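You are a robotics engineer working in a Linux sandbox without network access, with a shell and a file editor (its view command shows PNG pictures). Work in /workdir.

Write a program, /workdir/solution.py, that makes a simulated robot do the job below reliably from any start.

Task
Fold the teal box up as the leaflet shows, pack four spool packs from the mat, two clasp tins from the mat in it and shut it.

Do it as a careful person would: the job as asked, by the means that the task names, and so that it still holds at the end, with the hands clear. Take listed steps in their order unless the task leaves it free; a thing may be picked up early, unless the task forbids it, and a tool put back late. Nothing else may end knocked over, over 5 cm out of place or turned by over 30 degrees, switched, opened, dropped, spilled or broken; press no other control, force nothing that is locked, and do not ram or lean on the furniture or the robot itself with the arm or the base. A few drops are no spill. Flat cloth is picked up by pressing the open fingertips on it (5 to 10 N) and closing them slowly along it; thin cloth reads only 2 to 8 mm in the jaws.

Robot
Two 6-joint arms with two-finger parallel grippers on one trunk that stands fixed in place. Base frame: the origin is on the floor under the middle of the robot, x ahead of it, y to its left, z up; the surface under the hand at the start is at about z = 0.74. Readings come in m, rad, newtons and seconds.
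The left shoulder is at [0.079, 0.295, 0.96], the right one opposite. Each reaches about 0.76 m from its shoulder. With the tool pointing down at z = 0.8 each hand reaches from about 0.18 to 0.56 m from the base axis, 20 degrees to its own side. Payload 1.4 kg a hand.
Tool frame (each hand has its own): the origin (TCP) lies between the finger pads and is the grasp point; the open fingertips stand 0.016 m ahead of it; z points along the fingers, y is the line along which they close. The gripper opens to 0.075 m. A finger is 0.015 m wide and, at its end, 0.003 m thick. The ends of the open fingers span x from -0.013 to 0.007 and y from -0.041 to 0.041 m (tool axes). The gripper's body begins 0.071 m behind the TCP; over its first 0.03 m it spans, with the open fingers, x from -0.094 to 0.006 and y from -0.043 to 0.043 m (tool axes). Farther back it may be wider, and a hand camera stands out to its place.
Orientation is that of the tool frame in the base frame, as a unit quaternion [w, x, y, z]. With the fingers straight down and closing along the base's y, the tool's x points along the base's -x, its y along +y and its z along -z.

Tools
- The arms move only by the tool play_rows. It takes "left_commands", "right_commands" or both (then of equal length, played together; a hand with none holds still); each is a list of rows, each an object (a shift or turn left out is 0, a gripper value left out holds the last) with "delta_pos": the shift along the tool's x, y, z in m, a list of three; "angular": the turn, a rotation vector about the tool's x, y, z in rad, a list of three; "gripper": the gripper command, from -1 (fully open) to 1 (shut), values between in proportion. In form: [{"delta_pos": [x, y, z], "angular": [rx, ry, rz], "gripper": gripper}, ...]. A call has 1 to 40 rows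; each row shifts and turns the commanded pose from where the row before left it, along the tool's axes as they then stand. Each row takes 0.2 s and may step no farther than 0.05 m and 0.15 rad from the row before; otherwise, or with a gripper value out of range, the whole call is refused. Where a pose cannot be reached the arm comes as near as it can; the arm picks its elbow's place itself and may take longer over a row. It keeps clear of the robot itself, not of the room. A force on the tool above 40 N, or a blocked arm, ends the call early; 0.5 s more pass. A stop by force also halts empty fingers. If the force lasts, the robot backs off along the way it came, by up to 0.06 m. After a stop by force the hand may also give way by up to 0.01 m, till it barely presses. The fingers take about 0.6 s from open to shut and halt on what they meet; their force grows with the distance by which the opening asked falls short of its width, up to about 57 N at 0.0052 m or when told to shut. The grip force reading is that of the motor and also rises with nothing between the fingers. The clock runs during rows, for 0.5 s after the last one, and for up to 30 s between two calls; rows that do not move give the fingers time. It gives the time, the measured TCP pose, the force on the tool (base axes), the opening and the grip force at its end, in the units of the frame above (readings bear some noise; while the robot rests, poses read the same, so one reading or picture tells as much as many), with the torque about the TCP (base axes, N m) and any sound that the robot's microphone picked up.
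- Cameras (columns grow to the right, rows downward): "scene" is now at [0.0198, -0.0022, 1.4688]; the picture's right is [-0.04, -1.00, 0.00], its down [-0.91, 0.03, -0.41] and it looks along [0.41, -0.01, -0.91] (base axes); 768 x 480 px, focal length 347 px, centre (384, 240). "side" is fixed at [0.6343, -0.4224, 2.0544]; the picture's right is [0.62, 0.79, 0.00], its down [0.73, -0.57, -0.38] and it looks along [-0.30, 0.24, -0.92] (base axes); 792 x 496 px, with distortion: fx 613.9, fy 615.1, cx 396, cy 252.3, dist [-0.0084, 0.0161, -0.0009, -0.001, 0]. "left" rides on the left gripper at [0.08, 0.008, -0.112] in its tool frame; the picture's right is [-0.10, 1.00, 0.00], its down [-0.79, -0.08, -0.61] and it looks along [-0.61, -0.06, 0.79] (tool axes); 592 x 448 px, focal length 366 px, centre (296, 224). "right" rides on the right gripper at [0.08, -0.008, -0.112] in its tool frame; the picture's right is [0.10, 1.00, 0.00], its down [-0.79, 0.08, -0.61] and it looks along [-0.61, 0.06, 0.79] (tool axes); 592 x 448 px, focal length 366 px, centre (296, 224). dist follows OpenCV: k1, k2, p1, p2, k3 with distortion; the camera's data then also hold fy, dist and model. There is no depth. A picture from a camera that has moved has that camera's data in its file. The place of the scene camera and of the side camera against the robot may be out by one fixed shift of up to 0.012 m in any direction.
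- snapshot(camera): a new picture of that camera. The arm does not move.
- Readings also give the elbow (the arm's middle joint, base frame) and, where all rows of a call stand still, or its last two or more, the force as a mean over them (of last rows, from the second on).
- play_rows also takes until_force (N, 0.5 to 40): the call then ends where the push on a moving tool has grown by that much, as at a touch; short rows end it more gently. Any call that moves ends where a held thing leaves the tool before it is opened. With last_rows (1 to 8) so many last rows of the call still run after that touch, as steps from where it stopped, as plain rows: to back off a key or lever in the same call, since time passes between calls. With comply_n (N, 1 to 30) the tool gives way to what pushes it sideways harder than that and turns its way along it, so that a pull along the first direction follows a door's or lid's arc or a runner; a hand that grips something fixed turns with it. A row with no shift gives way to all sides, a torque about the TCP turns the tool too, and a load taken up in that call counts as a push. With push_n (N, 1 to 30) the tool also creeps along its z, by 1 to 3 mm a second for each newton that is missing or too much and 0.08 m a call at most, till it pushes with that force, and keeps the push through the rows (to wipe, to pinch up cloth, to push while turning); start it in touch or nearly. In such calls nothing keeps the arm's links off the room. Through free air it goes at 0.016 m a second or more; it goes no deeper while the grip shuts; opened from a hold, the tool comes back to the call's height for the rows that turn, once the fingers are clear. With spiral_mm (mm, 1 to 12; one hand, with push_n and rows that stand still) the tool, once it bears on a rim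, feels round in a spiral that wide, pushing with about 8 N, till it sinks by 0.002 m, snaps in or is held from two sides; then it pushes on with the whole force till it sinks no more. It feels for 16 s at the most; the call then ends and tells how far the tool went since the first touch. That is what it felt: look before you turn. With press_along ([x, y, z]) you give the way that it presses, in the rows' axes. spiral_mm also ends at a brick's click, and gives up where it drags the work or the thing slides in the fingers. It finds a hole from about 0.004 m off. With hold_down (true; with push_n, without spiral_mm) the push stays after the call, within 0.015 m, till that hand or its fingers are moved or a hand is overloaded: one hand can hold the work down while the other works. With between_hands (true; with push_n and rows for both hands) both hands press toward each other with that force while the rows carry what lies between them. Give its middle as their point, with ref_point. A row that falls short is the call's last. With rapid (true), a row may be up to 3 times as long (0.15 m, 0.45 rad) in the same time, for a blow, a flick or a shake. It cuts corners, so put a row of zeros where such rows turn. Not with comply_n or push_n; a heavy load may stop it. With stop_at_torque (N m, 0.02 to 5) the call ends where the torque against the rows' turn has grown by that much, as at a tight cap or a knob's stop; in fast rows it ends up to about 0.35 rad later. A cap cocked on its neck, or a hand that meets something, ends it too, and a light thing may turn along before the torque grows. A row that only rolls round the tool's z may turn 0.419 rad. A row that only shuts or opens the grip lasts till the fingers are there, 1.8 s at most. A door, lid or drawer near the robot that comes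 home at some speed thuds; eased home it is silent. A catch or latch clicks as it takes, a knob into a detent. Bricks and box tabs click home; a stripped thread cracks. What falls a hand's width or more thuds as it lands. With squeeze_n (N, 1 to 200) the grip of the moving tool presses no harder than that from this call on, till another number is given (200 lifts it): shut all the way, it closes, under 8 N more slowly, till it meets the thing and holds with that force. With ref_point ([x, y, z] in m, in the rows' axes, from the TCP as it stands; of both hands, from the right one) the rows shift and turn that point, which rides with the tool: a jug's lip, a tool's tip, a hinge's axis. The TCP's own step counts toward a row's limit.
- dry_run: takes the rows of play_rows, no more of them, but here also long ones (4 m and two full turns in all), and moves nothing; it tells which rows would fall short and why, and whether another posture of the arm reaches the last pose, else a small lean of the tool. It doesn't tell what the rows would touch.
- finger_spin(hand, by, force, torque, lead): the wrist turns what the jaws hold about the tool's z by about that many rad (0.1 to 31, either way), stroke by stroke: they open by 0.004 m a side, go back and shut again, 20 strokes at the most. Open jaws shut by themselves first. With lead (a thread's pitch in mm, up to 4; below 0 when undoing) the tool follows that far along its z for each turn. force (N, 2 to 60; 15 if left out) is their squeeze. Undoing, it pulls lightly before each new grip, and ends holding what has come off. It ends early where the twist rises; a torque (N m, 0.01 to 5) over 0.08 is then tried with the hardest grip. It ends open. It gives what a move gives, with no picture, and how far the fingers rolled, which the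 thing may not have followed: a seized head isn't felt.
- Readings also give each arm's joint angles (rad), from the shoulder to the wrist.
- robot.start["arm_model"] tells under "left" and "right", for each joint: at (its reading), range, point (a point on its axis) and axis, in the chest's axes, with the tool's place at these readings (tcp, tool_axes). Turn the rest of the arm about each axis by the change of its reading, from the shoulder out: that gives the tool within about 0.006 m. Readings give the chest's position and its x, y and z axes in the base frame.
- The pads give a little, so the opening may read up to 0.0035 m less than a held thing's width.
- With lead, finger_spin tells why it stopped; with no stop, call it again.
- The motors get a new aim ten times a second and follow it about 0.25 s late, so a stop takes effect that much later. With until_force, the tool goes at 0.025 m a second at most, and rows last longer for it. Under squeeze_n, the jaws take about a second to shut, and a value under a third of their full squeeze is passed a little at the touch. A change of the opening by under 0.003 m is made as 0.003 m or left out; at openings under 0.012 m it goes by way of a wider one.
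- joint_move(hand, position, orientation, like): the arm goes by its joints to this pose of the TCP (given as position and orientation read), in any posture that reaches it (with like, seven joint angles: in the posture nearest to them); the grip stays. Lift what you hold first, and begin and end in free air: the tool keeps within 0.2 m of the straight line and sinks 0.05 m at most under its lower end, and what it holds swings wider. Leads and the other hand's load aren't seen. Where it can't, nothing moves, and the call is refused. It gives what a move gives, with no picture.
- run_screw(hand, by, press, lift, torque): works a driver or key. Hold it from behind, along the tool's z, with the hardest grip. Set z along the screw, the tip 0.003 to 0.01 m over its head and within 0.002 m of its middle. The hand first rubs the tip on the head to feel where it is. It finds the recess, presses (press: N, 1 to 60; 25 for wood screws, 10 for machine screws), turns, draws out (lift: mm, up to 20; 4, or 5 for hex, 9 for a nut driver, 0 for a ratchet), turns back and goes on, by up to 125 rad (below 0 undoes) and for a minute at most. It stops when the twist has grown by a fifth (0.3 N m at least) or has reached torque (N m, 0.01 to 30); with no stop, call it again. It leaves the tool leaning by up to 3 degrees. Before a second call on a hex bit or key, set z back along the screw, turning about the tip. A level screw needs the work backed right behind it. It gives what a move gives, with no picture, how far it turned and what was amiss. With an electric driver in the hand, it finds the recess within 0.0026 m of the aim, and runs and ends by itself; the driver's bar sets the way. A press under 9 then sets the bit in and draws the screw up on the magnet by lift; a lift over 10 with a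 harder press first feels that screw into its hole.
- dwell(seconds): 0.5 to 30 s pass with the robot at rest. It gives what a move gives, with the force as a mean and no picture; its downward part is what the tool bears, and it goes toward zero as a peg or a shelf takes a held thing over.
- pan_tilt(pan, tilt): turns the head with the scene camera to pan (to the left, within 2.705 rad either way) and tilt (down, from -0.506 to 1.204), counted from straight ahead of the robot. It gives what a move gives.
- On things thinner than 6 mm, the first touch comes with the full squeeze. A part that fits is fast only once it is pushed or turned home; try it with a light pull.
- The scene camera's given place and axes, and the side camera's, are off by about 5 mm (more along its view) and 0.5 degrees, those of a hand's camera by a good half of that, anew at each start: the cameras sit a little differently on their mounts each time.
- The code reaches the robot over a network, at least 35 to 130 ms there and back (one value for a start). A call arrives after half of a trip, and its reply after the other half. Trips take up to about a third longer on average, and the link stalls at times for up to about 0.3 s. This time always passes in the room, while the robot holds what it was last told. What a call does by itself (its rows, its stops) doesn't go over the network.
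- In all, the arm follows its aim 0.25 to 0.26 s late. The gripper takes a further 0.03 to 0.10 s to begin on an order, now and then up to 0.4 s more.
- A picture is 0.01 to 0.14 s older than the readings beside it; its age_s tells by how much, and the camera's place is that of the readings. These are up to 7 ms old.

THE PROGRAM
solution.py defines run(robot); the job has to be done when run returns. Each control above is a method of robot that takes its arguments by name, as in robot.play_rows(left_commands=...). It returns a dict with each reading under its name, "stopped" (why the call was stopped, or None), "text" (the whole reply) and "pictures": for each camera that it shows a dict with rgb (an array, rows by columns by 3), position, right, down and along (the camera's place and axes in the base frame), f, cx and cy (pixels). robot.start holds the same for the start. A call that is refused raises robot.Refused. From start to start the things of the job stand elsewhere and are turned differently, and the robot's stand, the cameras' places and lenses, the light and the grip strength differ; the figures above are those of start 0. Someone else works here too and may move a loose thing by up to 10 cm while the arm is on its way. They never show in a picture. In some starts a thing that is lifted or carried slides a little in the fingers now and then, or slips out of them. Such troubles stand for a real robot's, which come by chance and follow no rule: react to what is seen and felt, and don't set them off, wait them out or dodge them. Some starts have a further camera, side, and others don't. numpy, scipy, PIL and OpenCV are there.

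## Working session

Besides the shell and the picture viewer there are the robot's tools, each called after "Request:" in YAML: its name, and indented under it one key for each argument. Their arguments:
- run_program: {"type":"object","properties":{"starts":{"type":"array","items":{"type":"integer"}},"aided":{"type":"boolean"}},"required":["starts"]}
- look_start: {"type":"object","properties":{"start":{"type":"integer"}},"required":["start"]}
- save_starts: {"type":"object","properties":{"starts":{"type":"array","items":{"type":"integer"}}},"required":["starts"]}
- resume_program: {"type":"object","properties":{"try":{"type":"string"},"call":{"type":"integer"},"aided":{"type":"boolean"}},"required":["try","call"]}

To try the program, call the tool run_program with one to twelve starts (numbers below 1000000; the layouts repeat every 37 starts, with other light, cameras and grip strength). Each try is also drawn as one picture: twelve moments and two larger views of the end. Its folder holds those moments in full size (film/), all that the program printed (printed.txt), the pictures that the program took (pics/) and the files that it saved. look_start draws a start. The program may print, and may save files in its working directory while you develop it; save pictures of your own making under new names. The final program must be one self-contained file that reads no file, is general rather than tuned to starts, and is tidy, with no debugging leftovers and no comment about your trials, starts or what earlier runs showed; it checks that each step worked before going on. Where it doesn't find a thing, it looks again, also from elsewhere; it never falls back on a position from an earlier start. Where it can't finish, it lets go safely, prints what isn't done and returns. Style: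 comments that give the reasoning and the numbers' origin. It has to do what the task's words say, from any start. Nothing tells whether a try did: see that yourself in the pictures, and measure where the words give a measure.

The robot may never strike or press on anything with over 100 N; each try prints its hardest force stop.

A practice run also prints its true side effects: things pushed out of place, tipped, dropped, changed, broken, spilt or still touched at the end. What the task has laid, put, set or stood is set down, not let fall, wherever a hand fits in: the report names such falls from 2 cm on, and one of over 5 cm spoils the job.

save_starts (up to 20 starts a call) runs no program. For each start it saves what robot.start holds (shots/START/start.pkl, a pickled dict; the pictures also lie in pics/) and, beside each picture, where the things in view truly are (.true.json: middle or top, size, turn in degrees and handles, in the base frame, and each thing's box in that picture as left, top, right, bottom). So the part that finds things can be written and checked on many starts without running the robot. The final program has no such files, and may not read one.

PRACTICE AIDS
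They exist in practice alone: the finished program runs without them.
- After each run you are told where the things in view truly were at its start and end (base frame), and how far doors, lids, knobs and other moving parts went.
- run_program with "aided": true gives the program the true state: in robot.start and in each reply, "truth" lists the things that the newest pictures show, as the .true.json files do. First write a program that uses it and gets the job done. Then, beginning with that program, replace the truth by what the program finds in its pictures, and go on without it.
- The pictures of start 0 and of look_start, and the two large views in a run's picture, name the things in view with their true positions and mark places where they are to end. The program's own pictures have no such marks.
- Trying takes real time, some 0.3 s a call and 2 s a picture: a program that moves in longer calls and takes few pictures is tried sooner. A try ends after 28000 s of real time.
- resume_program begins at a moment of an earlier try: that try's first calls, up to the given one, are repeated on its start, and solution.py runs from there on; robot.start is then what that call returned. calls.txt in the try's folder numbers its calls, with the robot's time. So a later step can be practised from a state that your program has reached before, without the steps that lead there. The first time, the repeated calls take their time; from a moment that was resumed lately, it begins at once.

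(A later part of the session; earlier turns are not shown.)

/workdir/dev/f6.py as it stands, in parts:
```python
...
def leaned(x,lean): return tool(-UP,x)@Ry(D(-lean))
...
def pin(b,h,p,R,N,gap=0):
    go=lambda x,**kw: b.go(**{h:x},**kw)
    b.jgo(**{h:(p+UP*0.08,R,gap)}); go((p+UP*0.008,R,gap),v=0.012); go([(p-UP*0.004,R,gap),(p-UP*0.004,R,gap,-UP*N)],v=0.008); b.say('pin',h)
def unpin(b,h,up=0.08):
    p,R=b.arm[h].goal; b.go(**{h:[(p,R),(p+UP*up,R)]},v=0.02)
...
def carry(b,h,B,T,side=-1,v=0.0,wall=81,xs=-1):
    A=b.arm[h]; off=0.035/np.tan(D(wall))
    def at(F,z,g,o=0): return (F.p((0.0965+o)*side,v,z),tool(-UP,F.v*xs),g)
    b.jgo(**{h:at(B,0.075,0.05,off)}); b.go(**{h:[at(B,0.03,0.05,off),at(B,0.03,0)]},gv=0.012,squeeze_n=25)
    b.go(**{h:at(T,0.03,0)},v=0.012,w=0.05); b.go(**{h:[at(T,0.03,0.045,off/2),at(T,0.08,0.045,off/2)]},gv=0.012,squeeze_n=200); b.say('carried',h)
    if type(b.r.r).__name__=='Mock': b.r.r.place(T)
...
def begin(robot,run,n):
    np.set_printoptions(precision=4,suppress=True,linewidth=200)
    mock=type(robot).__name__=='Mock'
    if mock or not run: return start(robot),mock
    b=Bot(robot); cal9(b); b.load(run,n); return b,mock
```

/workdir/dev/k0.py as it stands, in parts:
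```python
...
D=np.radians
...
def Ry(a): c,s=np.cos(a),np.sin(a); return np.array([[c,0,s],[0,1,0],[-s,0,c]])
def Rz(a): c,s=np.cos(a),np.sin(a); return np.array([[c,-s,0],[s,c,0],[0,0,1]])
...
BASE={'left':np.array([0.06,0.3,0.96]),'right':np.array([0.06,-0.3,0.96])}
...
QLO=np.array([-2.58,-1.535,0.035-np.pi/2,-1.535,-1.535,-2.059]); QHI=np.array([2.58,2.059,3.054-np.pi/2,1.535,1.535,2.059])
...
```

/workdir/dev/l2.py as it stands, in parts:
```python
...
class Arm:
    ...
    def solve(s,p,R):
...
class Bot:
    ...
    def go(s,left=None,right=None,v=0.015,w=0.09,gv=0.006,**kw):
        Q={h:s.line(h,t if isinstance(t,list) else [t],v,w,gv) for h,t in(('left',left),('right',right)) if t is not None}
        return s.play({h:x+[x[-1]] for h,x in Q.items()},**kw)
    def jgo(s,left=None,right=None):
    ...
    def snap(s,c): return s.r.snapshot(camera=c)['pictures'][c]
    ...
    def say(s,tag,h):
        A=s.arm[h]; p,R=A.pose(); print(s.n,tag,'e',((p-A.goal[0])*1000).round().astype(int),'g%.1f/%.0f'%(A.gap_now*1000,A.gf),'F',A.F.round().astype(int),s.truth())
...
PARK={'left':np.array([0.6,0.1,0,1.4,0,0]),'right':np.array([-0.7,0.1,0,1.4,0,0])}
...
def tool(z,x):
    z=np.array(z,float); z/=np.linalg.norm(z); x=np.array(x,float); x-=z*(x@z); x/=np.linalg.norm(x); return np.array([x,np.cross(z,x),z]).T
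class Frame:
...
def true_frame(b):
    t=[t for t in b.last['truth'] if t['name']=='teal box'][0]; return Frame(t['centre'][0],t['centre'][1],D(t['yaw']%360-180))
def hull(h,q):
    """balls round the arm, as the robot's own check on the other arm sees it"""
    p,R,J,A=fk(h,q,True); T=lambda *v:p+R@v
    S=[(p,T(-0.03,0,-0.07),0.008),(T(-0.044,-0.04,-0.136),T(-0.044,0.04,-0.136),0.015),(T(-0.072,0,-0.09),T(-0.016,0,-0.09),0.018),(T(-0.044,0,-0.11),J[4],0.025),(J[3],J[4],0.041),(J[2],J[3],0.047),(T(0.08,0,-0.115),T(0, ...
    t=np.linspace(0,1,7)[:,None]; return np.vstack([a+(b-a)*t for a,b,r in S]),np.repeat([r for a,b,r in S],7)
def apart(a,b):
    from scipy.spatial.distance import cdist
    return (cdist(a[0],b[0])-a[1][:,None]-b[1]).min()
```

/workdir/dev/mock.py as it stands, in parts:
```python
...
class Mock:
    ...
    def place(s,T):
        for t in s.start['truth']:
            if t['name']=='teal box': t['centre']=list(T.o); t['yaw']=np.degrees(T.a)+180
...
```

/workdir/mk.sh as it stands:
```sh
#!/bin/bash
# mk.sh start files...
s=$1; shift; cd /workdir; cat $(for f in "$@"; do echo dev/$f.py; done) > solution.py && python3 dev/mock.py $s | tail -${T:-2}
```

```bash
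cd /workdir; cat dev/l2.py
```

```text
FRIC=np.array([0.0085,0.022,0.020,0.021,0.020,0.014])
MR={'left':expm([-0.4966,-0.5472,1.6017]),'right':expm([-0.5334,-0.4836,1.4156])}
MT={'left':np.array([0.08,0.0078,-0.1115]),'right':np.array([0.08,-0.0078,-0.1115])}
SAG=np.array([0,0.0015,0.0005,0.009,0.009,0]); LASH=np.array([0.003,0.0005,0,0.001,0.001,0]); FLEX=np.array([0,0,0.001,0.008,0.010,0.010]); UP=np.array([0,0,1.])
KP=np.array([80,80,80,10,10,10.]); TIP=0.016; ZT=0.74
def gtorque(h,q):
    p,R,P,A=fk(h,q,True)
    com=np.array([(P[1]+P[2])/2,(P[2]+P[3])/2,(P[3]+P[4])/2,P[4],P[4]+R[:,2]*0.07]); m=np.array([1.2,0.9,0.45,0.4,0.7])*9.8
    out=np.zeros(6)
    for j in range(6):
        k=max(0,j-1); d=(m[k:,None]*(com[k:]-P[j])).sum(0); out[j]=A[j,1]*d[0]-A[j,0]*d[1]
    return out
class Arm:
    def __init__(s,h,r):
        s.h=h; s.dq=np.zeros(6); s.shift=np.zeros(3); s.mr=np.zeros(3); s.mt=np.zeros(3); s.dir=np.zeros(6); s.bias=np.zeros(6); s.wr=np.zeros(6)
        s.read(r); s.cmd=(np.array(r[h+'_position']),quat_R(r[h+'_orientation'])); s.qdes=s.q.copy(); s.qcmd=s.q.copy(); s.gap=s.gap_now
        s.goal=s.pose()
    def read(s,r):
        h=s.h; s.q=qread(h,r); s.gap_now=r[h+'_finger_gap']; s.F=np.array(r[h+'_wrist_force']); s.gf=r[h+'_gripper_force']
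        for _ in range(1):
            p,R=fk(h,s.q); J=jac(h,s.q); e=np.r_[np.array(r[h+'_position'])-p,rotvec(quat_R(r[h+'_orientation'])@R.T)]
            W=1/np.array([1e-4]*3+[1e-3]*3)**2; s.q=s.q+np.linalg.solve(J.T@(J*W[:,None])+np.eye(6)/5e-4**2,J.T@(W*e))
    def actual(s,q):
        q=q+s.dq+SAG*gtorque(s.h,q); J=jac(s.h,q)
        return q+J.T@np.linalg.solve(J@J.T+np.eye(6)*1e-4,np.r_[s.shift,0,0,0])
    def true_of(s,q,d=0):
        p,R=fk(s.h,s.actual(q)); return p+R[:,2]*TIP,R
    def pose(s):
        e=s.qcmd-s.q; return s.true_of(s.q-LASH*np.tanh(e/0.005)-FLEX*KP*e)
    def solve(s,p,R):
        q=ik(s.h,p-s.shift-R[:,2]*TIP,R)
        if q is None: return None
        q=q-s.dq; q=q-SAG*gtorque(s.h,q)
        for _ in range(2):
            p1,R1=s.true_of(q); w=rotvec(R@R1.T); q=q+np.linalg.solve(jac(s.h,q+s.dq),np.r_[p-p1-np.cross(w,R[:,2]*TIP),w])
        cam=p+R@[0.08,0,-0.128]-s.shift
        if cam[2]<0.865 and cam[0]<0.195: return None
        return q if q[2]>-0.92 and (q>QLO).all() and (q<QHI).all() else None
    def row(s,q,gap,wr=None):
        if wr is not None: s.wr=wr
        push=0
        if s.wr.any():
            qa=s.actual(q); R=fk(s.h,qa)[1]; push=jac(s.h,qa).T@np.r_[s.wr[:3],s.wr[3:]+np.cross(R[:,2]*TIP,s.wr[:3])]*(1/KP+FLEX)
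            tw=jac(s.h,q)@push; push=push*min(1,0.085/np.linalg.norm(tw[:3]),0.28/np.linalg.norm(tw[3:]))
        s.dir=np.clip(s.dir+(q-s.qdes)/0.003,-1,1); s.qdes=q
        s.qcmd=np.clip(q+(FRIC*(1+FLEX*KP)+LASH)*s.dir+s.bias+push,QLO,QHI); p,R=fk(s.h,s.qcmd); p0,R0=s.cmd
        d=R0.T@(p-p0); a=rotvec(R0.T@R); k=min(1,0.0495/(np.linalg.norm(d)+1e-9),0.148/(np.linalg.norm(a)+1e-9))
        d,a=d*k,a*k; s.cmd=(p0+R0@d,R0@expm(a)); s.gap=gap
        return {'delta_pos':d.tolist(),'angular':a.tolist(),'gripper':float(np.clip(1-2*gap/0.075,-1,1))}
LOG=[]
class Count:
    def __init__(s,r): s.__dict__.update(r=r,n=0)
    def __getattr__(s,k):
        def f(**kw): s.n+=1; return getattr(s.r,k)(**kw)
        return f
class Bot:
    def __init__(s,robot):
        s.r=Count(robot); s.last=robot.start; s.arm={h:Arm(h,robot.start) for h in('left','right')}; s.L=s.arm['left']; s.R=s.arm['right']
    @property
    def n(s): return s.r.n
    def save(s): pickle.dump({h:A.__dict__ for h,A in s.arm.items()},open(f'state{s.n}.pkl','wb'))
    def load(s,run,n):
        import glob
        for h,d in pickle.load(open(glob.glob(f'/workdir/runs/{run}*/state{n}.pkl')[0],'rb')).items(): s.arm[h].__dict__.update(d)
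        s.r.n=n
    def play(s,Q,**kw):
        n=max(len(v) for v in Q.values()); i0=0
        while i0<n:
            a={h+'_commands':[s.arm[h].row(*v[min(i,len(v)-1)]) for i in range(i0,min(n,i0+40))] for h,v in Q.items()}
            s.last=r=s.r.play_rows(**a,**kw)
            for A in s.arm.values(): A.read(r)
            odd=[(k,v) for k,v in r.items() if k not in KNOWN and 'allow a turn' not in k and not k.startswith(('left_','right_'))]
            if r['stopped'] or odd: print('   !',s.n,str(r['stopped'] or [(k[:16],v) for k,v in odd])[:170])
            if r['stopped'] or any('reach' in k for k,v in odd):
                for h,A in s.arm.items():
                    if h in Q: A.cmd=fk(h,A.q); A.qcmd=A.q.copy()
                if 'held thing' in str(r['stopped']): i0+=int(r['stopped'].split()[3]); continue
                for h in Q:
                    A=s.arm[h]; A.qdes=A.q.copy(); A.goal=A.pose(); A.dir[:]=0; A.wr=np.zeros(6)
                raise RuntimeError('stopped')
            i0+=40
        s.save(); return True
    def line(s,h,pts,v=0.015,w=0.09,gv=0.006):
        A=s.arm[h]; p0,R0=A.goal; g0=A.gap; w0=A.wr; out=[]
        for t in pts:
            p,R=np.array(t[0],float),t[1]; g=t[2] if len(t)>2 else g0; a=rotvec(R0.T@R); w1=np.r_[t[3],0,0,0][:6] if len(t)>3 else np.zeros(6)
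            n=max(1,int(np.ceil(max(np.linalg.norm(w1[:3]-w0[:3])/3,np.linalg.norm(p-p0)/v,np.linalg.norm(a)/w,abs(g-g0)/gv)-1e-6)))
            for i in range(1,n+1):
                q=A.solve(p0+(p-p0)*i/n,R0@expm(a*i/n))
                if q is None or (q<QLO).any() or (q>QHI).any(): raise RuntimeError(f'unreachable {h} {p} {q}')
                out.append((q,g0+(g-g0)*i/n,w0+(w1-w0)*i/n))
            p0,R0,g0,w0=p,R,g,w1
        A.goal=(p0,R0); return out
    def go(s,left=None,right=None,v=0.015,w=0.09,gv=0.006,**kw):
        Q={h:s.line(h,t if isinstance(t,list) else [t],v,w,gv) for h,t in(('left',left),('right',right)) if t is not None}
        return s.play({h:x+[x[-1]] for h,x in Q.items()},**kw)
    def jgo(s,left=None,right=None):
        Q={}
        for h,t in(('left',left),('right',right)):
            if t is None: continue
            A=s.arm[h]; q=t if isinstance(t,np.ndarray) else A.solve(np.array(t[0],float),t[1]); g=t[2] if not isinstance(t,np.ndarray) and len(t)>2 else A.gap
            if q is None or (q<QLO).any() or (q>QHI).any(): raise RuntimeError(f'unreachable {h} {t} {q}')
            tw=jac(h,(q+A.qdes)/2)@(q-A.qdes); n=int(max(np.linalg.norm(tw[:3])/0.025,np.linalg.norm(tw[3:])/0.09))+3
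            Q[h]=[(A.qdes+(q-A.qdes)*min(1,i/(n-1)),g,np.zeros(6)) for i in range(1,n+1)]; A.goal=A.true_of(q,0*q); A.bias[:]=0
        return s.play(Q)
    def trim(s,*hs,n=2):
        for _ in range(n):
            Q={}
            for h in hs:
                A=s.arm[h]; e=A.qdes+LASH*A.dir-A.q; use=np.abs(e)>np.array([.001,.0012,.0012,.003,.003,.005])
                if not use.any(): continue
                A.bias+=np.where(use,e,0); A.dir=np.where(use,np.sign(e),A.dir); Q[h]=[(A.qdes,A.gap)]*2
            if Q: s.play(Q)
    def snap(s,c): return s.r.snapshot(camera=c)['pictures'][c]
    def truth(s):
        T={t['name'][9:]:t for t in s.last.get('truth',[]) if t['name'].startswith('teal box')}
        b=T.get('',{}); B=true_frame(s) if b else None
        return (f"[{B.o[0]*1000:.0f} {B.o[1]*1000:.0f} {np.degrees(B.a):.0f}] "+(f"tilt{b.get('tilt')} " if b.get('tilt') else '') if b else '')+' '.join(f"{''.join(w[0] for w in k.split())}={t['now']:.0f}" for k,t in sorted(T.items()) if 'now' in t and abs(t['now'])>1.5)
    def say(s,tag,h):
        A=s.arm[h]; p,R=A.pose(); print(s.n,tag,'e',((p-A.goal[0])*1000).round().astype(int),'g%.1f/%.0f'%(A.gap_now*1000,A.gf),'F',A.F.round().astype(int),s.truth())
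KNOWN={'arm_model','stops so far','stopped','text','clock','chest position','chest axes','head pan, tilt','truth','pictures'}
PARK={'left':np.array([0.6,0.1,0,1.4,0,0]),'right':np.array([-0.7,0.1,0,1.4,0,0])}
def cal9(b):
    b.R.dq=D([0.28,-1.52,0.1,-5.94,0.32,-2.74]); b.R.shift=np.array([-24.05,0,-0.4])/1000; b.R.mr=D([-0.43,0.13,0.16]); b.R.mt=np.array([-0.2,-2.8,-0.3])/1000
    b.L.dq=D([0.61,-0.95,-0.19,0.18,-1.88,-5.81]); b.L.shift=np.array([-1.3,5.2,-1.7])/1000; b.L.mr=D([-0.05,0.01,-0.08]); b.L.mt=np.array([-2.85,1,1.1])/1000
    for A in b.arm.values(): A.goal=A.pose()
def tool(z,x):
    z=np.array(z,float); z/=np.linalg.norm(z); x=np.array(x,float); x-=z*(x@z); x/=np.linalg.norm(x); return np.array([x,np.cross(z,x),z]).T
class Frame:
    def __init__(s,x,y,a): s.o=np.array([x,y,ZT]); s.a=a; s.R=Rz(a); s.u,s.v,s.z=s.R.T
    def p(s,u,v,z): return s.o+s.R@[u,v,z]
def true_frame(b):
    t=[t for t in b.last['truth'] if t['name']=='teal box'][0]; return Frame(t['centre'][0],t['centre'][1],D(t['yaw']%360-180))
def hull(h,q):
    """balls round the arm, as the robot's own check on the other arm sees it"""
    p,R,J,A=fk(h,q,True); T=lambda *v:p+R@v
    S=[(p,T(-0.03,0,-0.07),0.008),(T(-0.044,-0.04,-0.136),T(-0.044,0.04,-0.136),0.015),(T(-0.072,0,-0.09),T(-0.016,0,-0.09),0.018),(T(-0.044,0,-0.11),J[4],0.025),(J[3],J[4],0.041),(J[2],J[3],0.047),(T(0.08,0,-0.115),T(0,0,-0.13),0.012),(J[3],J[3],0.053),(J[4]-A[4]*0.009,J[4]+A[4]*0.065,0.034)]
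    t=np.linspace(0,1,7)[:,None]; return np.vstack([a+(b-a)*t for a,b,r in S]),np.repeat([r for a,b,r in S],7)
def apart(a,b):
    from scipy.spatial.distance import cdist
    return (cdist(a[0],b[0])-a[1][:,None]-b[1]).min()
```

```bash
cd /workdir; cat dev/f6.py
```

```text
def ang(b,name): return ([t['now'] for t in b.last['truth'] if t['name']=='teal box '+name]+[0])[0]
OPEN=0.078
def leaned(x,lean): return tool(-UP,x)@Ry(D(-lean))
class Crease:
    def __init__(s,o,e,x,L,lean=0):
        s.o,s.e,s.L=np.array(o),np.array(e),L; s.a=np.cross(e,UP); s.R0=leaned(x,lean); s.sy=np.sign(s.R0[:,1]@e)
    def at(s,d,t,g,N=0,dz=0,cmd=None,k=1,H=0):
        """inner tip d inside the hinge, tilt t (deg), true gap g"""
        R=expm(s.a*D(t))@s.R0; half=R[:,1]*s.sy*g/2; F=-UP*N-s.e*H
        return (s.o-s.e*d+UP*(0.003+dz+0.002*max(0,np.sin(D(t))))+half,R,max(0,(g if cmd is None else cmd)-0.003),np.r_[F,np.cross(-half*k,F)])
    def grip(s,t,r,g=0,N=0):
        """tips astride the panel r from the hinge, the panel along the fingers"""
        R=expm(s.a*D(t))@s.R0; w=UP*np.cos(D(t))-s.e*np.sin(D(t))
        return (s.o+UP*0.0015+w*r,R,g,-N*(w+UP)/2)
    def inner(s,A):
        p,R=A.pose(); g=A.gap_now+0.003; q=p-R[:,1]*s.sy*g/2-s.o
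        return -q@s.e,q[2],np.degrees(np.arctan2(R[:,1]@UP*s.sy,R[:,1]@s.e*s.sy)),g
def tell(b,C,tag,h):
    A=b.arm[h]; d,z,t,g=C.inner(A); print(b.n,tag,'d%.0f z%.0f t%.0f g%.0f/%.0f H%.0f N%.0f'%(d*1000,z*1000,t,g*1000,A.gf,A.F@C.e,A.F[2]),b.truth())
def land(b,h,C,d,g,N,first,up=0,k=0.3):
    A=b.arm[h]; t=-np.degrees(0.003/g)
    if first: b.jgo(**{h:C.at(d,t,g,0,0.03+up)})
    b.go(**{h:C.at(d,t,g,0,0.008)},v=0.01,gv=0.012); e=C.inner(A)[0]-d
    b.go(**{h:[C.at(d-e,t,g,0,-0.004),C.at(d-e,t,g,N,-0.004,k=k)]},v=0.008); return C.inner(A)[0],t
def letgo(b,h,C,N):
    A=b.arm[h]; d,_,t,g=C.inner(A); A.gap=A.gap_now; d=max(d,0)
    b.go(**{h:[C.at(d,t*0.8,min(OPEN,g+0.025),N/3,-0.004),C.at(d+0.004,t*0.5,OPEN,0,0.004),C.at(d+0.008,0,OPEN,0,0.01)]},gv=0.012,w=0.14,squeeze_n=200); tell(b,C,'   off',h)
def crack(b,h,C,first=True,N=19,S=14,H=4,top=15):
    go=lambda x,**kw: b.go(**{h:x},**kw); z=-0.004; g0=min(OPEN,C.L+0.030)
    d,t0=land(b,h,C,g0-C.L-0.006,g0,N,first); cmd=d+C.L-0.012
    go([C.at(d,t0,g0,N,z,k=0.3,cmd=cmd,H=H)]*3,gv=0.005,squeeze_n=S); tell(b,C,'shut',h)
    d,_,_,g=C.inner(b.arm[h]); go([C.at(d,t,g,N,z,cmd=cmd,H=H) for t in np.arange(t0+1,top,1.2)],gv=1,squeeze_n=S); tell(b,C,' crack',h); letgo(b,h,C,N)
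def valley(b,h,C,th0,top,first=False,N=14,S=12,H=3):
    go=lambda x,**kw: b.go(**{h:x},**kw); z=-0.004; out=C.L*np.cos(D(th0)); g0=C.L+0.016
    d,t0=land(b,h,C,0.008,g0,6,first,C.L*np.sin(D(th0))); g=out-0.002; cmd=g-0.002
    go([C.at(0,t0,g+0.003,6,z,k=0.6,H=1),C.at(-0.002,t0,g,N,z,cmd=cmd,H=H)]+[C.at(-0.002,t0,g,N,z,cmd=cmd,H=H)]*2,gv=0.0045,squeeze_n=S); tell(b,C,'shut',h)
    d,_,_,g=C.inner(b.arm[h]); W=[C.at(d,t,g,N,z,cmd=cmd,H=H) for t in np.linspace(t0,top,int(top/3)+2)[1:]]
    go(W+[W[-1]]*8,gv=1,squeeze_n=S); tell(b,C,' valley',h); letgo(b,h,C,N)
def erect(b,h,C,th0,top,first=False,hold=3,dbg=0):
    A=b.arm[h]; go=lambda x,**kw: b.go(**{h:x},**kw); out=C.L*np.cos(D(th0)); o=min(0.026,C.L*np.sin(D(th0))-0.001); z0=C.L*np.sin(D(th0))-0.001-o; g0=out+0.020; t=-2
    if first: b.jgo(**{h:C.at(0.008,t,g0,0,0.03+C.L*np.sin(D(th0)))})
    go(C.at(0.008,t,g0,0,z0+0.008),v=0.01,gv=0.012); e=C.inner(A)[0]-0.008; go(C.at(0.008-e,t,g0,3*(z0==0),z0-0.003),v=0.008)
    W=[]
    for g in np.r_[np.arange(g0-0.004,0.004,-0.0035),0.003]:
        th=max(D(th0),np.arctan2(o,g-0.003)); x=min(C.L*np.cos(th)+0.0015,(out+g)/2+0.002) if th>D(th0) else (out+g)/2+0.001
        W.append(C.at(g-x,t,g,4,C.L*np.sin(th)-o-0.007,k=0))
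    for k in range(0,len(W),dbg or 99):
        go(W[k:k+(dbg or 99)],gv=1,squeeze_n=200); tell(b,C,' erect',h)
    r=C.L-o-0.003; W=[C.grip(t,r,0,4) for t in np.linspace(0,top,int(top/5)+2)]
    go(W+[W[-1]]*int(hold/0.2),w=0.11); tell(b,C,' top',h)
    go([C.grip(top*0.4,r+0.002),C.grip(0,r+0.004,0.04),C.grip(0,C.L+0.025,0.04)],w=0.12,gv=0.012,v=0.02); tell(b,C,'   off',h)
def most(A,C,t1):
    while t1>0 and any(A.solve(*x[:2]) is None for x in(C.at(0,t1+2,0.05),C.grip(t1+2,0.03))): t1-=2
    return t1
def rise(b,h,dz=0.07):
    p,R=b.arm[h].goal; b.go(**{h:(p+UP*dz,R)},v=0.025)
def pin(b,h,p,R,N,gap=0):
    go=lambda x,**kw: b.go(**{h:x},**kw)
    b.jgo(**{h:(p+UP*0.08,R,gap)}); go((p+UP*0.008,R,gap),v=0.012); go([(p-UP*0.004,R,gap),(p-UP*0.004,R,gap,-UP*N)],v=0.008); b.say('pin',h)
def unpin(b,h,up=0.08):
    p,R=b.arm[h].goal; b.go(**{h:[(p,R),(p+UP*up,R)]},v=0.02)
def start(robot):
    b=Bot(robot); cal9(b); b.jgo(left=PARK['left'],right=PARK['right']); b.r.pan_tilt(pan=-0.2,tilt=1.152); b.snap('scene'); b.jgo(right=PARK['right']); return b
def carry(b,h,B,T,side=-1,v=0.0,wall=81,xs=-1):
    A=b.arm[h]; off=0.035/np.tan(D(wall))
    def at(F,z,g,o=0): return (F.p((0.0965+o)*side,v,z),tool(-UP,F.v*xs),g)
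    b.jgo(**{h:at(B,0.075,0.05,off)}); b.go(**{h:[at(B,0.03,0.05,off),at(B,0.03,0)]},gv=0.012,squeeze_n=25)
    b.go(**{h:at(T,0.03,0)},v=0.012,w=0.05); b.go(**{h:[at(T,0.03,0.045,off/2),at(T,0.08,0.045,off/2)]},gv=0.012,squeeze_n=200); b.say('carried',h)
    if type(b.r.r).__name__=='Mock': b.r.r.place(T)
class Ear:
    def __init__(s,B,su,sv,flip,P,Q):
        s.P,s.Q=B.u*su,-B.v*sv; s.o=B.p(0.0965*su,0.083*sv,0.003); s.flip=flip; s.pin=s.o-P*s.P+Q*s.Q
    def at(s,psi,g,N=0,dz=0,cmd=None,H=0):
        e=s.P*np.cos(D(psi))-s.Q*np.sin(D(psi)); a=np.cross(e,UP); t=7; R=expm(a*D(t))@tool(-UP,a*s.flip)@Ry(D(-22)); half=(e*np.cos(D(t))+UP*np.sin(D(t)))*g/2; F=-UP*N-e*H
        return (s.pin+UP*dz+half,R,max(0,(g if cmd is None else cmd)-0.003),np.r_[F,np.cross(-half,F)])
    def tip(s,A):
        p,R=A.pose(); y=R[:,1]*np.sign(R[:,1]@(s.P*0.3-s.Q*0.9)); return p-y*(A.gap_now+0.003)/2
def earpath(P,Q,a0,w=0.021):
    a1=90+np.degrees(np.arctan2(Q,P))-3; out=[]; pin=np.array([-P,Q]); far=lambda a,r:np.array([-r*np.sin(D(a))+0.0015*np.cos(D(a)),-r*np.cos(D(a))-0.0015*np.sin(D(a))])-pin
    r0=max(r for r in np.arange(0.02,0.0405,0.001) if np.hypot(*far(a0,r))<0.074)
    for a in np.linspace(a0,a1,int((a1-a0)/13)+2):
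        c=far(a,r0-0.005*min(1,(a-a0)/60)); g=np.sqrt(max(1e-6,c@c-w*w)); psi=np.degrees(np.arctan2(-c[1],c[0])-np.arctan2(w,g))
        if a>psi or (out and psi<out[-1][0]): psi=min(max(a,out[-1][0]),a1-18); g=(P*np.cos(D(a))+Q*np.sin(D(a))+0.0015-w*abs(np.sin(D(a-psi)))*(a<psi))/np.cos(D(a-psi))
        out.append((psi,g+0.005))
    return [(out[0][0]-16,OPEN)]+out
def ear(b,h,B,su,sv,P,Q,a0=-12,N=17,H=3):
    A=b.arm[h]; go=lambda x,**kw: b.go(**{h:x},**kw); z=-0.004; path=earpath(P,Q,a0); p0,p1=path[0][0],path[-1][0]
    def margin(E):
        Q=[A.solve(*E.at(p,g,0,dz)[:2]) for p,g in path for dz in(0,0.075)]
        return -9 if any(q is None for q in Q) else min(min(q[2]+0.92,(q-QLO).min(),(QHI-q).min()) for q in Q)
    E=max((Ear(B,su,sv,f,P,Q) for f in(1,-1)),key=margin); print('ear',su,sv,E.flip,'%.2f'%margin(E))
    say=lambda t: print(b.n,t,'P%.0f Q%.0f z%.0f'%(-(E.tip(A)-E.o)@E.P*1000,(E.tip(A)-E.o)@E.Q*1000,(E.tip(A)-E.o)[2]*1000),'g%.0f/%.0f'%(A.gap_now*1000,A.gf),A.F.round(),b.truth())
    b.jgo(**{h:E.at(p0,OPEN,0,0.075)}); go(E.at(p0,OPEN,0,0.008),v=0.012); e=E.tip(A)-E.pin; e[2]=0; E.pin=E.pin-e
    go([E.at(p0,OPEN,0,z),E.at(p0,OPEN,N,z)],v=0.008); E.pin=E.pin+e*0.5
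    go([E.at(p,g,N,z,H=H) for p,g in path[1:6]],w=0.11,gv=0.008); say('half')
    go([E.at(p,g,N,z,H=H) for p,g in path[6:]]+[E.at(*path[-1],N,z,cmd=0.003,H=H)]*20,w=0.11,gv=0.008,squeeze_n=12); say('held')
    A.gap=A.gap_now; go([E.at(p1,0.05,N/2,z),E.at(p1,0.07,0,0.005),E.at(p1,0.07,0,0.08)],gv=0.012,v=0.02,squeeze_n=200); say('off')
def bend(b,h,C,th0,top,hold=5,r=0.026,N=6):
    go=lambda x,**kw: b.go(**{h:x},**kw); t0=0
    b.jgo(**{h:C.grip(t0/2,C.L+0.025,0.04)}); go([C.grip(t0/2,r,0.04),C.grip(t0/2,r,0)],gv=0.012)
    W=[C.grip(t,r,0,N) for t in np.linspace(0,top,int(top/5)+2)]; go(W+[W[-1]]*int(hold/0.2),w=0.11); tell(b,C,' top',h)
    go([C.grip(top*0.5,r,0,N/2),C.grip(0,r+0.002),C.grip(0,r+0.004,0.04),C.grip(0,C.L+0.025,0.04)],w=0.12,gv=0.012,v=0.02); tell(b,C,'   off',h)
def begin(robot,run,n):
    np.set_printoptions(precision=4,suppress=True,linewidth=200)
    mock=type(robot).__name__=='Mock'
    if mock or not run: return start(robot),mock
    b=Bot(robot); cal9(b); b.load(run,n); return b,mock
```

```bash
cd /workdir; cat dev/f7.py; cat dev/e33.py; cat dev/mock.py
```

```text
def two(C,I,O,Fi=(0,0),Fo=(0,0),cmd=None,t=None):
    """inner and outer fingertip, and the force that each is to give, as (outward, up) from the hinge"""
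    I,O=np.array(I),np.array(O); d=O-I; g=np.hypot(*d); R=expm(C.a*(np.arctan2(d[1],d[0]) if t is None else D(t)))@C.R0; V=lambda x:C.e*x[0]+UP*x[1]
    return (C.o+V((I+O)/2),R,max(0,(g if cmd is None else cmd)-0.003),np.r_[V(Fi)+V(Fo),np.cross(V(d/2),V(Fo)-V(Fi))])
def cs(a): return np.array([np.cos(D(a)),np.sin(D(a))])
HZ=np.array([0,0.0015])
def tips(C,A):
    p,R=A.pose(); y=R[:,1]*C.sy*(A.gap_now+0.003)/2; return [np.array([(x-C.o)@C.e,(x-C.o)[2]]) for x in(p-y,p+y)]
def tell2(b,C,tag,h):
    A=b.arm[h]; I,O=tips(C,A); print(b.n,tag,'I%.0f,%.0f O%.0f,%.0f /%.0f H%.0f N%.0f'%(*I*1000,*O*1000,A.gf,A.F@C.e,A.F[2]),'gap%.0f'%(1000*apart(hull('left',b.L.qcmd),hull('right',b.R.qcmd))),b.truth())
def hoist(b,h,C,iw,top=55,M=0.22):
    go=lambda x,**kw: b.go(**{h:x},**kw)
    def at(th,t,r,g,k=0):
        c=HZ+0.0598*cs(th); m=c+r*cs(90+t); return two(C,m-cs(t)*g/2,m+cs(t)*g/2,*[k*M/0.12*cs(th+90)]*2)
    t0=iw-90; b.jgo(**{h:at(0,t0,0.085,0.045)}); go([at(0,t0,0.02,0.045),at(0,t0,0.02,0.003),at(0,t0,0.02,0.003)],gv=0.01,squeeze_n=30); tell2(b,C,'grip',h)
    W=[at(th,t0+th*0.4,0.02,0.003,1) for th in np.linspace(0,top,10)]; go(W+[W[-1]]*8); tell2(b,C,'hoist',h)
    t1=t0+top*0.4; go([at(top*0.4,t1,0.02,0.003),at(top*0.4,t1,0.02,0.045),at(top*0.4,t1,0.075,0.045)],gv=0.012,squeeze_n=200); tell2(b,C,'  off',h)
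def tuck(b,h,C,th0,M=0.22,T=-50,rest=75,FW=89,Lf=0.0598):
    A=b.arm[h]; go=lambda x,**kw: b.go(**{h:x},**kw)
    def under(th,r,k=1,dF=0):
        O=HZ+r*cs(th)+0.0015*cs(th-90); return two(C,O-OPEN*cs(T),O,Fo=k*M/r*cs(th+90)+dF)
    c=HZ+Lf*cs(th0); O=np.array([c[0]+0.012,max(0.006,c[1]-0.02)]); far=lambda O:two(C,O-OPEN*cs(T),O)
    b.jgo(**{h:far(O+[0.03,0.09])}); go([far(O+[0.02,0.03]),far(O),far(O-[0.03,0])]); tell2(b,C,'under',h)
    go([under(th,0.044) for th in np.linspace(max(40,th0+10),FW,7)]); tell2(b,C,'raise',h); dF=np.zeros(2)
    for Bs in((100,),(90,),(80,),(68,),(55,),(40,),(25,),(12,),(2,)):
        W=[]
        for al in Bs:
            be=FW-al; top=HZ+(Lf-0.003*(al<30))*cs(FW)+0.0015*(al<30)*cs(FW+90); I=top-0.030*cs(be)+0.0015*cs(90+be); t=np.interp(be,(-20,0,30,60,90),(T,-42,-27,-14,-3))
            n=cs(FW-90); O=I+cs(t)*((HZ-I)@n+0.0015)/(cs(t)@n)
            Fi=M*np.clip((180-al-rest)/60,0,1)/0.030*cs(be-90); Fo=max(0,(M-(I[0]*Fi[1]-I[1]*Fi[0]))/O[1]); W.append(two(C,I,O,Fi,-Fo*n+dF))
        go(W,gv=0.007); tell2(b,C,'tuck%d (%.0f,%.0f %.0f,%.0f) dF%s'%(al,*I*1000,*O*1000,dF.round(1)),h)
        I1,O1=tips(C,A); dF=dF+[0.0,0.2]*((I+O)-(I1+O1))/2*1000; dF=dF.clip(-5,5)
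    go([W[-1][:2]+(0,np.r_[-C.e*4-UP*4])]*5); tell2(b,C,'squeeze',h); p,R=W[-1][:2]; b.snap(h)
    go([(p,R,0.035),(p+UP*0.07,R,0.035)],gv=0.01); tell2(b,C,'  off',h); b.snap(h)
def flatten(b,h,C,th0,top,tmax,first=True,N=17,hold=4,dbg=0):
    A=b.arm[h]; go=lambda x,**kw: b.go(**{h:x},**kw); z=-0.004; out=C.L*np.cos(D(th0)); d=min(C.L+0.002,OPEN-0.006-out); g0=min(OPEN,d+out+0.012)
    if first: b.jgo(**{h:C.at(d,0,g0,0,0.025+C.L)})
    go(C.at(d,0,g0,0,0.008),v=0.01,gv=0.012); e=C.inner(A)[0]-d; go([C.at(d-e,2,g0,0,z),C.at(d-e,2,g0,N,z)],v=0.008); d=C.inner(A)[0]; tell(b,C,'down',h)
    W=[]; I=np.array([-d,0.004]); r0=d*np.sin(D(tmax)); dz=np.array([0,z])
    for th in np.r_[np.linspace(th0,90+tmax,int((90+tmax-th0)/7)+2),np.linspace(90+tmax,top,8)[1:]]:
        if th<=90+tmax:
            t=np.interp(th,(th0,max(100,th0+25)),(2,tmax)); O=I+cs(t)*((HZ+C.L*cs(th)-I)@cs(t)+0.0015); k=(th-th0)/(90+tmax-th0); Fo=5*k*cs(th+90)*[0.4,1]
        else:
            k=(th-90-tmax)/(top-90-tmax); O=HZ+(r0-0.003*k)*cs(th)+0.0015*cs(th-90); Fo=np.array([-2*(1-k),-2.5-9*min(1,2*k)])
        W.append(two(C,I+dz,O+dz,(0,-N-Fo[1]),Fo))
    for k in range(0,len(W),dbg or 99):
        go(W[k:k+(dbg or 99)],gv=0.008,squeeze_n=25); tell(b,C,' sweep',h)
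    go([W[-1]]*int(hold/0.2)); tell(b,C,' top%.0f'%top,h); letgo(b,h,C,N); rise(b,h,C.L+0.01)
def brace(b,h,C,N=16,d=0.055):
    go=lambda x,**kw: b.go(**{h:x},**kw); A=b.arm[h]
    b.jgo(**{h:C.at(d-0.004,0,OPEN,0,0.085)}); go(C.at(d-0.004,0,OPEN,0,0.008),v=0.012); go([C.at(d-0.004,3,OPEN,0,-0.004),C.at(d-0.004,3,OPEN,N,-0.004)],v=0.008)
    d,_,t,_=C.inner(A); go(C.at(d,3,d+0.003,N,-0.004)); tell(b,C,'brace',h)
def run(robot):
    b,mock=begin(robot,'067',186); h='right'; A=b.R
    if mock: b.r.r.place(Frame(0.431,-0.198,D(-9))); print(np.round(np.array(earpath(.034,.02,-12))*[1,1000]).T,np.round(np.array(earpath(.024,.038,-12))*[1,1000]).T)
    def wall(s,lean): B=true_frame(b); return Crease(B.p(0.0965*s,0.02,0),B.u*s,-B.v,0.053,lean)
    carry(b,h,true_frame(b),Frame(0.405,-0.21,D(-3)),wall=81)
    for su,sv,P,Q in((1,-1,.034,.02),(-1,-1,.034,.02),(-1,1,.024,.038),(1,1,.024,.038)): ear(b,h,true_frame(b),su,sv,P,Q)
    def inner(): B=true_frame(b); return Crease(B.p(0,0.144,0),B.v,-B.u,0.0533,12)
    tot=lambda: ang(b,'inner wall')+ang(b,'wall top')
    for k in range(3):
        valley(b,h,inner(),tot(),40,first=k==0)
        if tot()>18 or mock: break
    erect(b,h,inner(),tot() or 20,30)
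# kinematic stand-in for the robot: catches unreachable poses and typos before a real try
import sys,pickle,json,glob,copy,numpy as np
ns={}; exec(open('/workdir/dev/k0.py').read(),ns)
class Mock:
    class Refused(Exception): pass
    def __init__(s,n):
        s.start=pickle.load(open(f'/workdir/shots/{n}/start.pkl','rb')); th={}
        for f in glob.glob(f'/workdir/shots/{n}/pics/*.true.json'):
            for t in json.load(open(f))['things']: th[t['name'],tuple(t.get('centre',t.get('top',[])))]=t
        s.start['truth']=list(th.values()); s.r=dict(s.start); s.n=0; s.rows=0
        s.pose={h:[np.array(s.r[h+'_position']),ns['quat_R'](s.r[h+'_orientation'])] for h in('left','right')}
    def play_rows(s,**kw):
        s.n+=1
        for h in('left','right'):
            for row in kw.get(h+'_commands') or []:
                p,R=s.pose[h]; s.pose[h]=[p+R@row['delta_pos'],R@ns['expm'](row['angular'])]; s.r[h+'_finger_gap']=(1-row['gripper'])*0.0375
            p,R=s.pose[h]; q=ns['ik'](h,p,R); k=1 if h=='right' else -1
            s.r[h+'_position']=p.tolist(); s.r[h+'_orientation']=np.roll(ns['Rot'].from_matrix(R).as_quat(),1).tolist()
            s.r[h+'_joint angles']=[k*q[0],q[1],0,q[2]+np.pi/2,q[3],-k*q[4]+np.pi/2,k*q[5]]
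        s.r['stopped']=None; s.r['pictures']={}; return dict(s.r)
    def place(s,T):
        for t in s.start['truth']:
            if t['name']=='teal box': t['centre']=list(T.o); t['yaw']=np.degrees(T.a)+180
    def snapshot(s,camera): return {'pictures':s.start['pictures']}
    def pan_tilt(s,**k): return dict(s.r)
    def dwell(s,**k): return dict(s.r)
if __name__=='__main__':
    import runpy,os; os.makedirs('/tmp/mock',exist_ok=True); os.chdir('/tmp/mock')
    m=Mock(int(sys.argv[1])); G={}; exec(compile(open('/workdir/solution.py').read().replace('+s.bias+push','+s.bias').replace('FRIC=np.array(','FRIC=0*np.array('),'solution.py','exec'),G); G['run'](m); print('calls',m.n)
```

```bash
cd /workdir
cat > dev/f8.py <<'E'
def earpose(B,su,sv,th,ph,flip,lean,g=0,dz=0,M=0):
    w=B.u*su*np.cos(D(th))+UP*np.sin(D(th)); n=-B.u*su*np.sin(D(th))+UP*np.cos(D(th)); d=B.v*sv*np.cos(D(ph))+n*np.sin(D(ph)); t=-B.v*sv*np.sin(D(ph))+n*np.cos(D(ph))
    r=0.05 if flip>0 else 0.043; R=tool(-w,d*flip)@Ry(D(-lean))
    return (B.p(0.0965*su,0.083*sv,0.0015)+w*(0.029+dz)+d*r,R,g,np.r_[t*0,np.cross(d,t)*M])
def slack(A,P):
    Q=[A.solve(*p[:2]) for p in P]
    return -9 if any(q is None for q in Q) else min(min(q[2]+0.92,(q-QLO).min(),(QHI-q).min()) for q in Q)
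def stand(b,B,spots,P):
    """where the left hand can pin the blank, clear of the right arm at the poses P"""
    H=[hull('right',b.R.solve(*p[:2])) for p in P]; best=None
    for u,v in spots:
        p=B.p(u,v,0.003); rad=p-BASE['left']; a=np.arctan2(rad[1],rad[0])
        for tilt in(10,20,30,40):
            for da in(-40,0,40):
                R=Rz(a+D(da))@leaned([-1,0,0],tilt); qs=[b.L.solve(p+UP*z,R) for z in(-0.03,0.08)]
                if any(q is None for q in qs): continue
                s=min(0.05,min(apart(hull('left',qs[0]),x) for x in H))+min(0.3,qs[1][2]+0.92)*0.05-tilt*2e-4-abs(da)*2e-5
                if best is None or s>best[0]: best=(s,p,R,(u,v,tilt,da))
    print('stand',best[0],best[3]); return best[1],best[2]
def twist(b,B,su,sv,th0,ph0,top=152,hold=5):
    h='right'; A=b.R; go=lambda x,**kw: b.go(right=x,**kw); th=87
    def path(f,l,p0): return [earpose(B,su,sv,th0,p0,f,l,0.04,0.045),earpose(B,su,sv,th0,p0,f,l,0.04)]+[earpose(B,su,sv,th,p,f,l) for p in np.linspace(p0,top,6)]+[earpose(B,su,sv,th,90,f,l,0.03,0.045)]
    f,l,p0=max(((f,l,p0) for f in(1,-1) for l in(0,10,20) for p0 in(ph0,ph0+12)),key=lambda k:min(0.15,slack(A,path(*k)))+k[1]*1e-4*k[0]-k[2]*1e-5); P=path(f,l,p0); print('ear',su,sv,f,l,p0,slack(A,P))
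    p,R=stand(b,B,[(u,v) for u in(-0.06,0,0.06) for v in((0.12,0.17) if sv<0 else (0.175,))],P)
    if np.linalg.norm(b.L.goal[0][:2]-p[:2])>0.01:
        if b.L.wr.any(): unpin(b,'left')
        b.jgo(right=P[0]); pin(b,'left',p,R,11)
    else: b.jgo(right=P[0])
    go([P[1],P[1][:2]+(0,),P[1][:2]+(0,)],gv=0.012,squeeze_n=200); b.say('grip',h)
    W=[earpose(B,su,sv,th,p,f,l,M=0.25) for p in np.linspace(p0,top,int((top-p0)/6)+2)[1:]]
    k=len(W)//3; go(W[:k],w=0.12); b.say('third',h); go(W[k:]+[W[-1]]*int(hold/0.2),w=0.12); b.say('top',h)
    go([earpose(B,su,sv,th,p,f,l) for p in np.linspace(top,90,8)]+[earpose(B,su,sv,th,90,f,l,0.025),earpose(B,su,sv,th,90,f,l,0.025,0.045)],w=0.14,gv=0.012); b.say('off',h)
E
cat > dev/e34.py <<'E'
def run(robot):
    b,mock=begin(robot,'068',190); h='right'; A=b.R
    if mock: b.r.r.place(Frame(0.402,-0.210,D(-4)))
    carry(b,h,true_frame(b),Frame(0.40,-0.215,D(10)),wall=81)
    for su,sv in((1,-1),(-1,-1),(-1,1),(1,1)):
        if not mock: b.snap('scene')
        twist(b,true_frame(b),su,sv,87 if su>0 else 80,-12 if su>0 else 0)
    unpin(b,'left'); b.jgo(left=PARK['left'],right=PARK['right']); b.snap('scene'); b.jgo(right=PARK['right']); b.say('end',h)
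E
T=50 ./mk.sh 9 k0 l2 f6 f7 f8 e34 | cut -c1-120
```

```text
8 carried e [0 0 0] g45.0/0 F [0 0 0] [402 -210 -4] 
ear 1 -1 1 0 0 0.14840111966287295
stand 0.063 (-0.06, 0.17, 10, 0)
12 pin e [-1 -1  0] g0.0/0 F [0 1 0] [400 -215 10] 
13 grip e [ 0 -2  0] g0.0/0 F [0 0 0] [400 -215 10] 
14 third e [0 0 0] g0.0/0 F [0 0 0] [400 -215 10] 
16 top e [-1  1  0] g0.0/0 F [0 0 0] [400 -215 10] 
17 off e [ 0 -1  0] g25.0/0 F [0 0 0] [400 -215 10] 
ear -1 -1 -1 0 0 0.6574347154430104
stand 0.0622 (0, 0.17, 10, 40)
22 pin e [1 1 0] g0.0/0 F [0 1 0] [400 -215 10] 
23 grip e [0 1 0] g0.0/0 F [0 0 0] [400 -215 10] 
24 third e [0 1 0] g0.0/0 F [0 0 0] [400 -215 10] 
26 top e [0 1 0] g0.0/0 F [0 0 0] [400 -215 10] 
27 off e [ 0 -1  0] g25.0/0 F [0 0 0] [400 -215 10] 
ear -1 1 -1 0 0 0.6397850589742541
stand 0.016396262728051832 (0.06, 0.175, 40, -40)
32 pin e [1 1 0] g0.0/0 F [0 1 0] [400 -215 10] 
33 grip e [ 1 -1  0] g0.0/0 F [0 0 0] [400 -215 10] 
34 third e [ 0 -1  0] g0.0/0 F [0 0 0] [400 -215 10] 
36 top e [ 1 -1  0] g0.0/0 F [0 0 0] [400 -215 10] 
37 off e [-1  1  0] g25.0/0 F [0 0 0] [400 -215 10] 
ear 1 1 1 0 0 0.10033804585003403
stand 0.057 (-0.06, 0.175, 40, 0)
42 pin e [-1 -1  0] g0.0/0 F [0 1 0] [400 -215 10] 
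43 grip e [ 1 -1  0] g0.0/0 F [0 0 0] [400 -215 10] 
44 third e [ 1 -1  0] g0.0/0 F [0 0 0] [400 -215 10] 
46 top e [ 0 -1  0] g0.0/0 F [0 0 0] [400 -215 10] 
47 off e [-1  1  0] g25.0/0 F [0 0 0] [400 -215 10] 
51 end e [-1 -1  0] g25.0/0 F [0 0 0] [400 -215 10] 
calls 48
```

Request:
resume_program:
  try: "068_start9"
  call: 190
  aided: true

```text
start 9: the program crashed; ended at 556 s after 28 calls; force stops 0; side effects: none; picture: runs/069_start9/film.png
truly, at the start (base frame, m): teal box middle [0.397, -0.143, 0.741], turned -173.0 degrees; spool pack middle [0.456, 0.171, 0.759], turned -85.0 degrees; teal box inside top [0.397, -0.145, 0.743], turned -173.0 degrees; spool pack middle [0.368, 0.173, 0.759], turned -96.0 degrees; spool pack middle [0.371, 0.267, 0.759], turned -87.0 degrees; spool pack middle [0.459, 0.265, 0.759], turned -93.0 degrees; clasp tin middle [0.544, 0.169, 0.756], turned -91.0 degrees; clasp tin middle [0.547, 0.263, 0.756], turned -91.0 degrees; teal box right front ear middle [0.262, -0.046, 0.741], turned to -0.0 degrees (shut 90.0, open 0.0); teal box wall top middle [0.38, -0.001, 0.741], turned to -0.0 degrees (shut 90.0, open 0.0); teal box front wall middle [0.384, -0.03, 0.741], turned to -0.0 degrees (shut 90.0, open 0.0); teal box inner wall middle [0.377, 0.028, 0.741], turned to -0.0 degrees (shut 90.0, open 0.0); teal box right side middle [0.275, -0.157, 0.741], turned to 0.0 degrees (shut 90.0, open 0.0); mat middle [0.457, 0.218, 0.742], turned -91.0 degrees; teal box right back ear middle [0.288, -0.269, 0.741], turned to 0.0 degrees (shut 90.0, open 0.0); teal box left front ear middle [0.506, -0.017, 0.741], turned to -0.0 degrees (shut 90.0, open 0.0)
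truly, at the end (base frame, m): teal box middle [0.397, -0.218, 0.742], turned -172.0 degrees; spool pack middle [0.456, 0.171, 0.759], turned -85.0 degrees; teal box inside top [0.397, -0.22, 0.743], turned -172.0 degrees; spool pack middle [0.368, 0.173, 0.759], turned -96.0 degrees; spool pack middle [0.371, 0.267, 0.759], turned -87.0 degrees; spool pack middle [0.459, 0.265, 0.759], turned -93.0 degrees; clasp tin middle [0.544, 0.169, 0.756], turned -91.0 degrees; clasp tin middle [0.547, 0.263, 0.756], turned -91.0 degrees; teal box right side middle [0.297, -0.233, 0.768], turned to 81.1 degrees (shut 90.0, open 0.0); teal box inner wall middle [0.371, -0.047, 0.741], turned to 0.4 degrees (shut 90.0, open 0.0); teal box wall top middle [0.376, -0.076, 0.742], turned to 0.1 degrees (shut 90.0, open 0.0); teal box right back ear middle [0.338, -0.311, 0.772], turned to 89.6 degrees (shut 90.0, open 0.0); teal box front wall middle [0.38, -0.106, 0.742], turned to -0.7 degrees (shut 90.0, open 0.0); teal box right front ear middle [0.28, -0.122, 0.768], turned to -0.8 degrees (shut 90.0, open 0.0); teal box left front ear middle [0.483, -0.092, 0.768], turned to -12.0 degrees (shut 90.0, open 0.0); teal box back wall middle [0.413, -0.33, 0.742], turned to 0.0 degrees (shut 90.0, open 0.0)
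truly, parts that move: teal box right front ear turns from 90 (shut) to 0 (open) degrees: -0 at the start, -0.8 to -0 on the way, -0.8 at the end; teal box wall top turns from 90 (shut) to 0 (open) degrees: -0 at the start, -0.4 to 0.6 on the way, 0.1 at the end; teal box front wall turns from 90 (shut) to 0 (open) degrees: -0 at the start, -1.5 to 1.1 on the way, -0.7 at the end; teal box inner wall turns from 90 (shut) to 0 (open) degrees: -0 at the start, -0 to 1 on the way, 0.4 at the end; teal box right side turns from 90 (shut) to 0 (open) degrees: 0 at the start, 0 to 89.8 on the way, 81.1 at the end; teal box right back ear turns from 90 (shut) to 0 (open) degrees: 0 at the start, -1.2 to 153 on the way, 89.6 at the end; teal box left front ear turns from 90 (shut) to 0 (open) degrees: -0 at the start, -12.1 to -0 on the way, -12 at the end; teal box left lid wing turns from 90 (shut) to 0 (open) degrees: 87.7 at the start, 87.5 to 87.7 on the way, 87.5 at the end
194 carried e [ 1 -5  3] g44.9/0 F [ 0 -1 -5] [398 -217 9] ls=87 rs=81
ear 1 -1 1 0 -12 0.1618291563346801
stand 0.063 (-0.06, 0.17, 10, 0)
199 pin e [ 3 -4  5] g0.0/41 F [ 0  0 18] [398 -217 9] lbe=-12 llw=88 ls=87
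200 grip e [ 2 -7 -1] g2.2/53 F [-1  1  3] [398 -217 9] lbe=-11 llw=88 ls=88
201 third e [-4 -5 -1] g2.2/53 F [ 8  0 -1] [398 -217 9] lbe=42 llw=88
203 top e [-5  5  2] g2.2/53 F [-13   0  -1] [397 -218 8] tilt1 lbe=152 lfe=-12 ls=87
204 off e [-3 -3 -1] g25.3/0 F [-1  1 -4] [397 -218 8] lbe=89 llw=88 ls=86
ear -1 -1 -1 0 0 0.6675529737546672
stand 0.0622 (0, 0.17, 10, 40)
210 pin e [ 6 -3  5] g0.0/41 F [ 2 -4 16] [397 -218 8] lfe=-12 rlw=92 rs=81
211 grip e [ 1  5 -1] g2.0/53 F [ 2 -1  3] [397 -218 8] lfe=-12 rlw=92 rs=79
212 third e [-3  4  0] g2.0/53 F [-8  3  1] [397 -218 8] lfe=-12 rbe=47 rs=87
214 top e [-1 -5  1] g2.0/52 F [ 6  0 -2] [397 -218 8] tilt1 lfe=-12 rbe=153 rs=87
215 off e [-2  0  0] g24.6/0 F [ 0  1 -4] [397 -218 8] lfe=-12 rbe=90 rs=81
ear -1 1 -1 0 0 0.6410364185975206
stand 0.012592314262686014 (0.06, 0.175, 40, -40)
   ! 218 [('right hand out o', 'row 8 (row 8: the arm would meet the other arm; short by 0.008 m and 0.07 rad)')]
Traceback (most recent call last):
  File "solution.py", line 376, in run
    twist(b,true_frame(b),su,sv,87 if su>0 else 80,-12 if su>0 else 0)
    ~~~~~^^^^^^^^^^^^^^^^^^^^^^^^^^^^^^^^^^^^^^^^^^^^^^^^^^^^^^^^^^^^^
  File "solution.py", line 364, in twist
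    b.jgo(right=P[0]); pin(b,'left',p,R,11)
    ~~~~~^^^^^^^^^^^^
  File "solution.py", line 142, in jgo
    return s.play(Q)
           ~~~~~~^^^
  File "solution.py", line 117, in play
    raise RuntimeError('stopped')
RuntimeError: stopped
```

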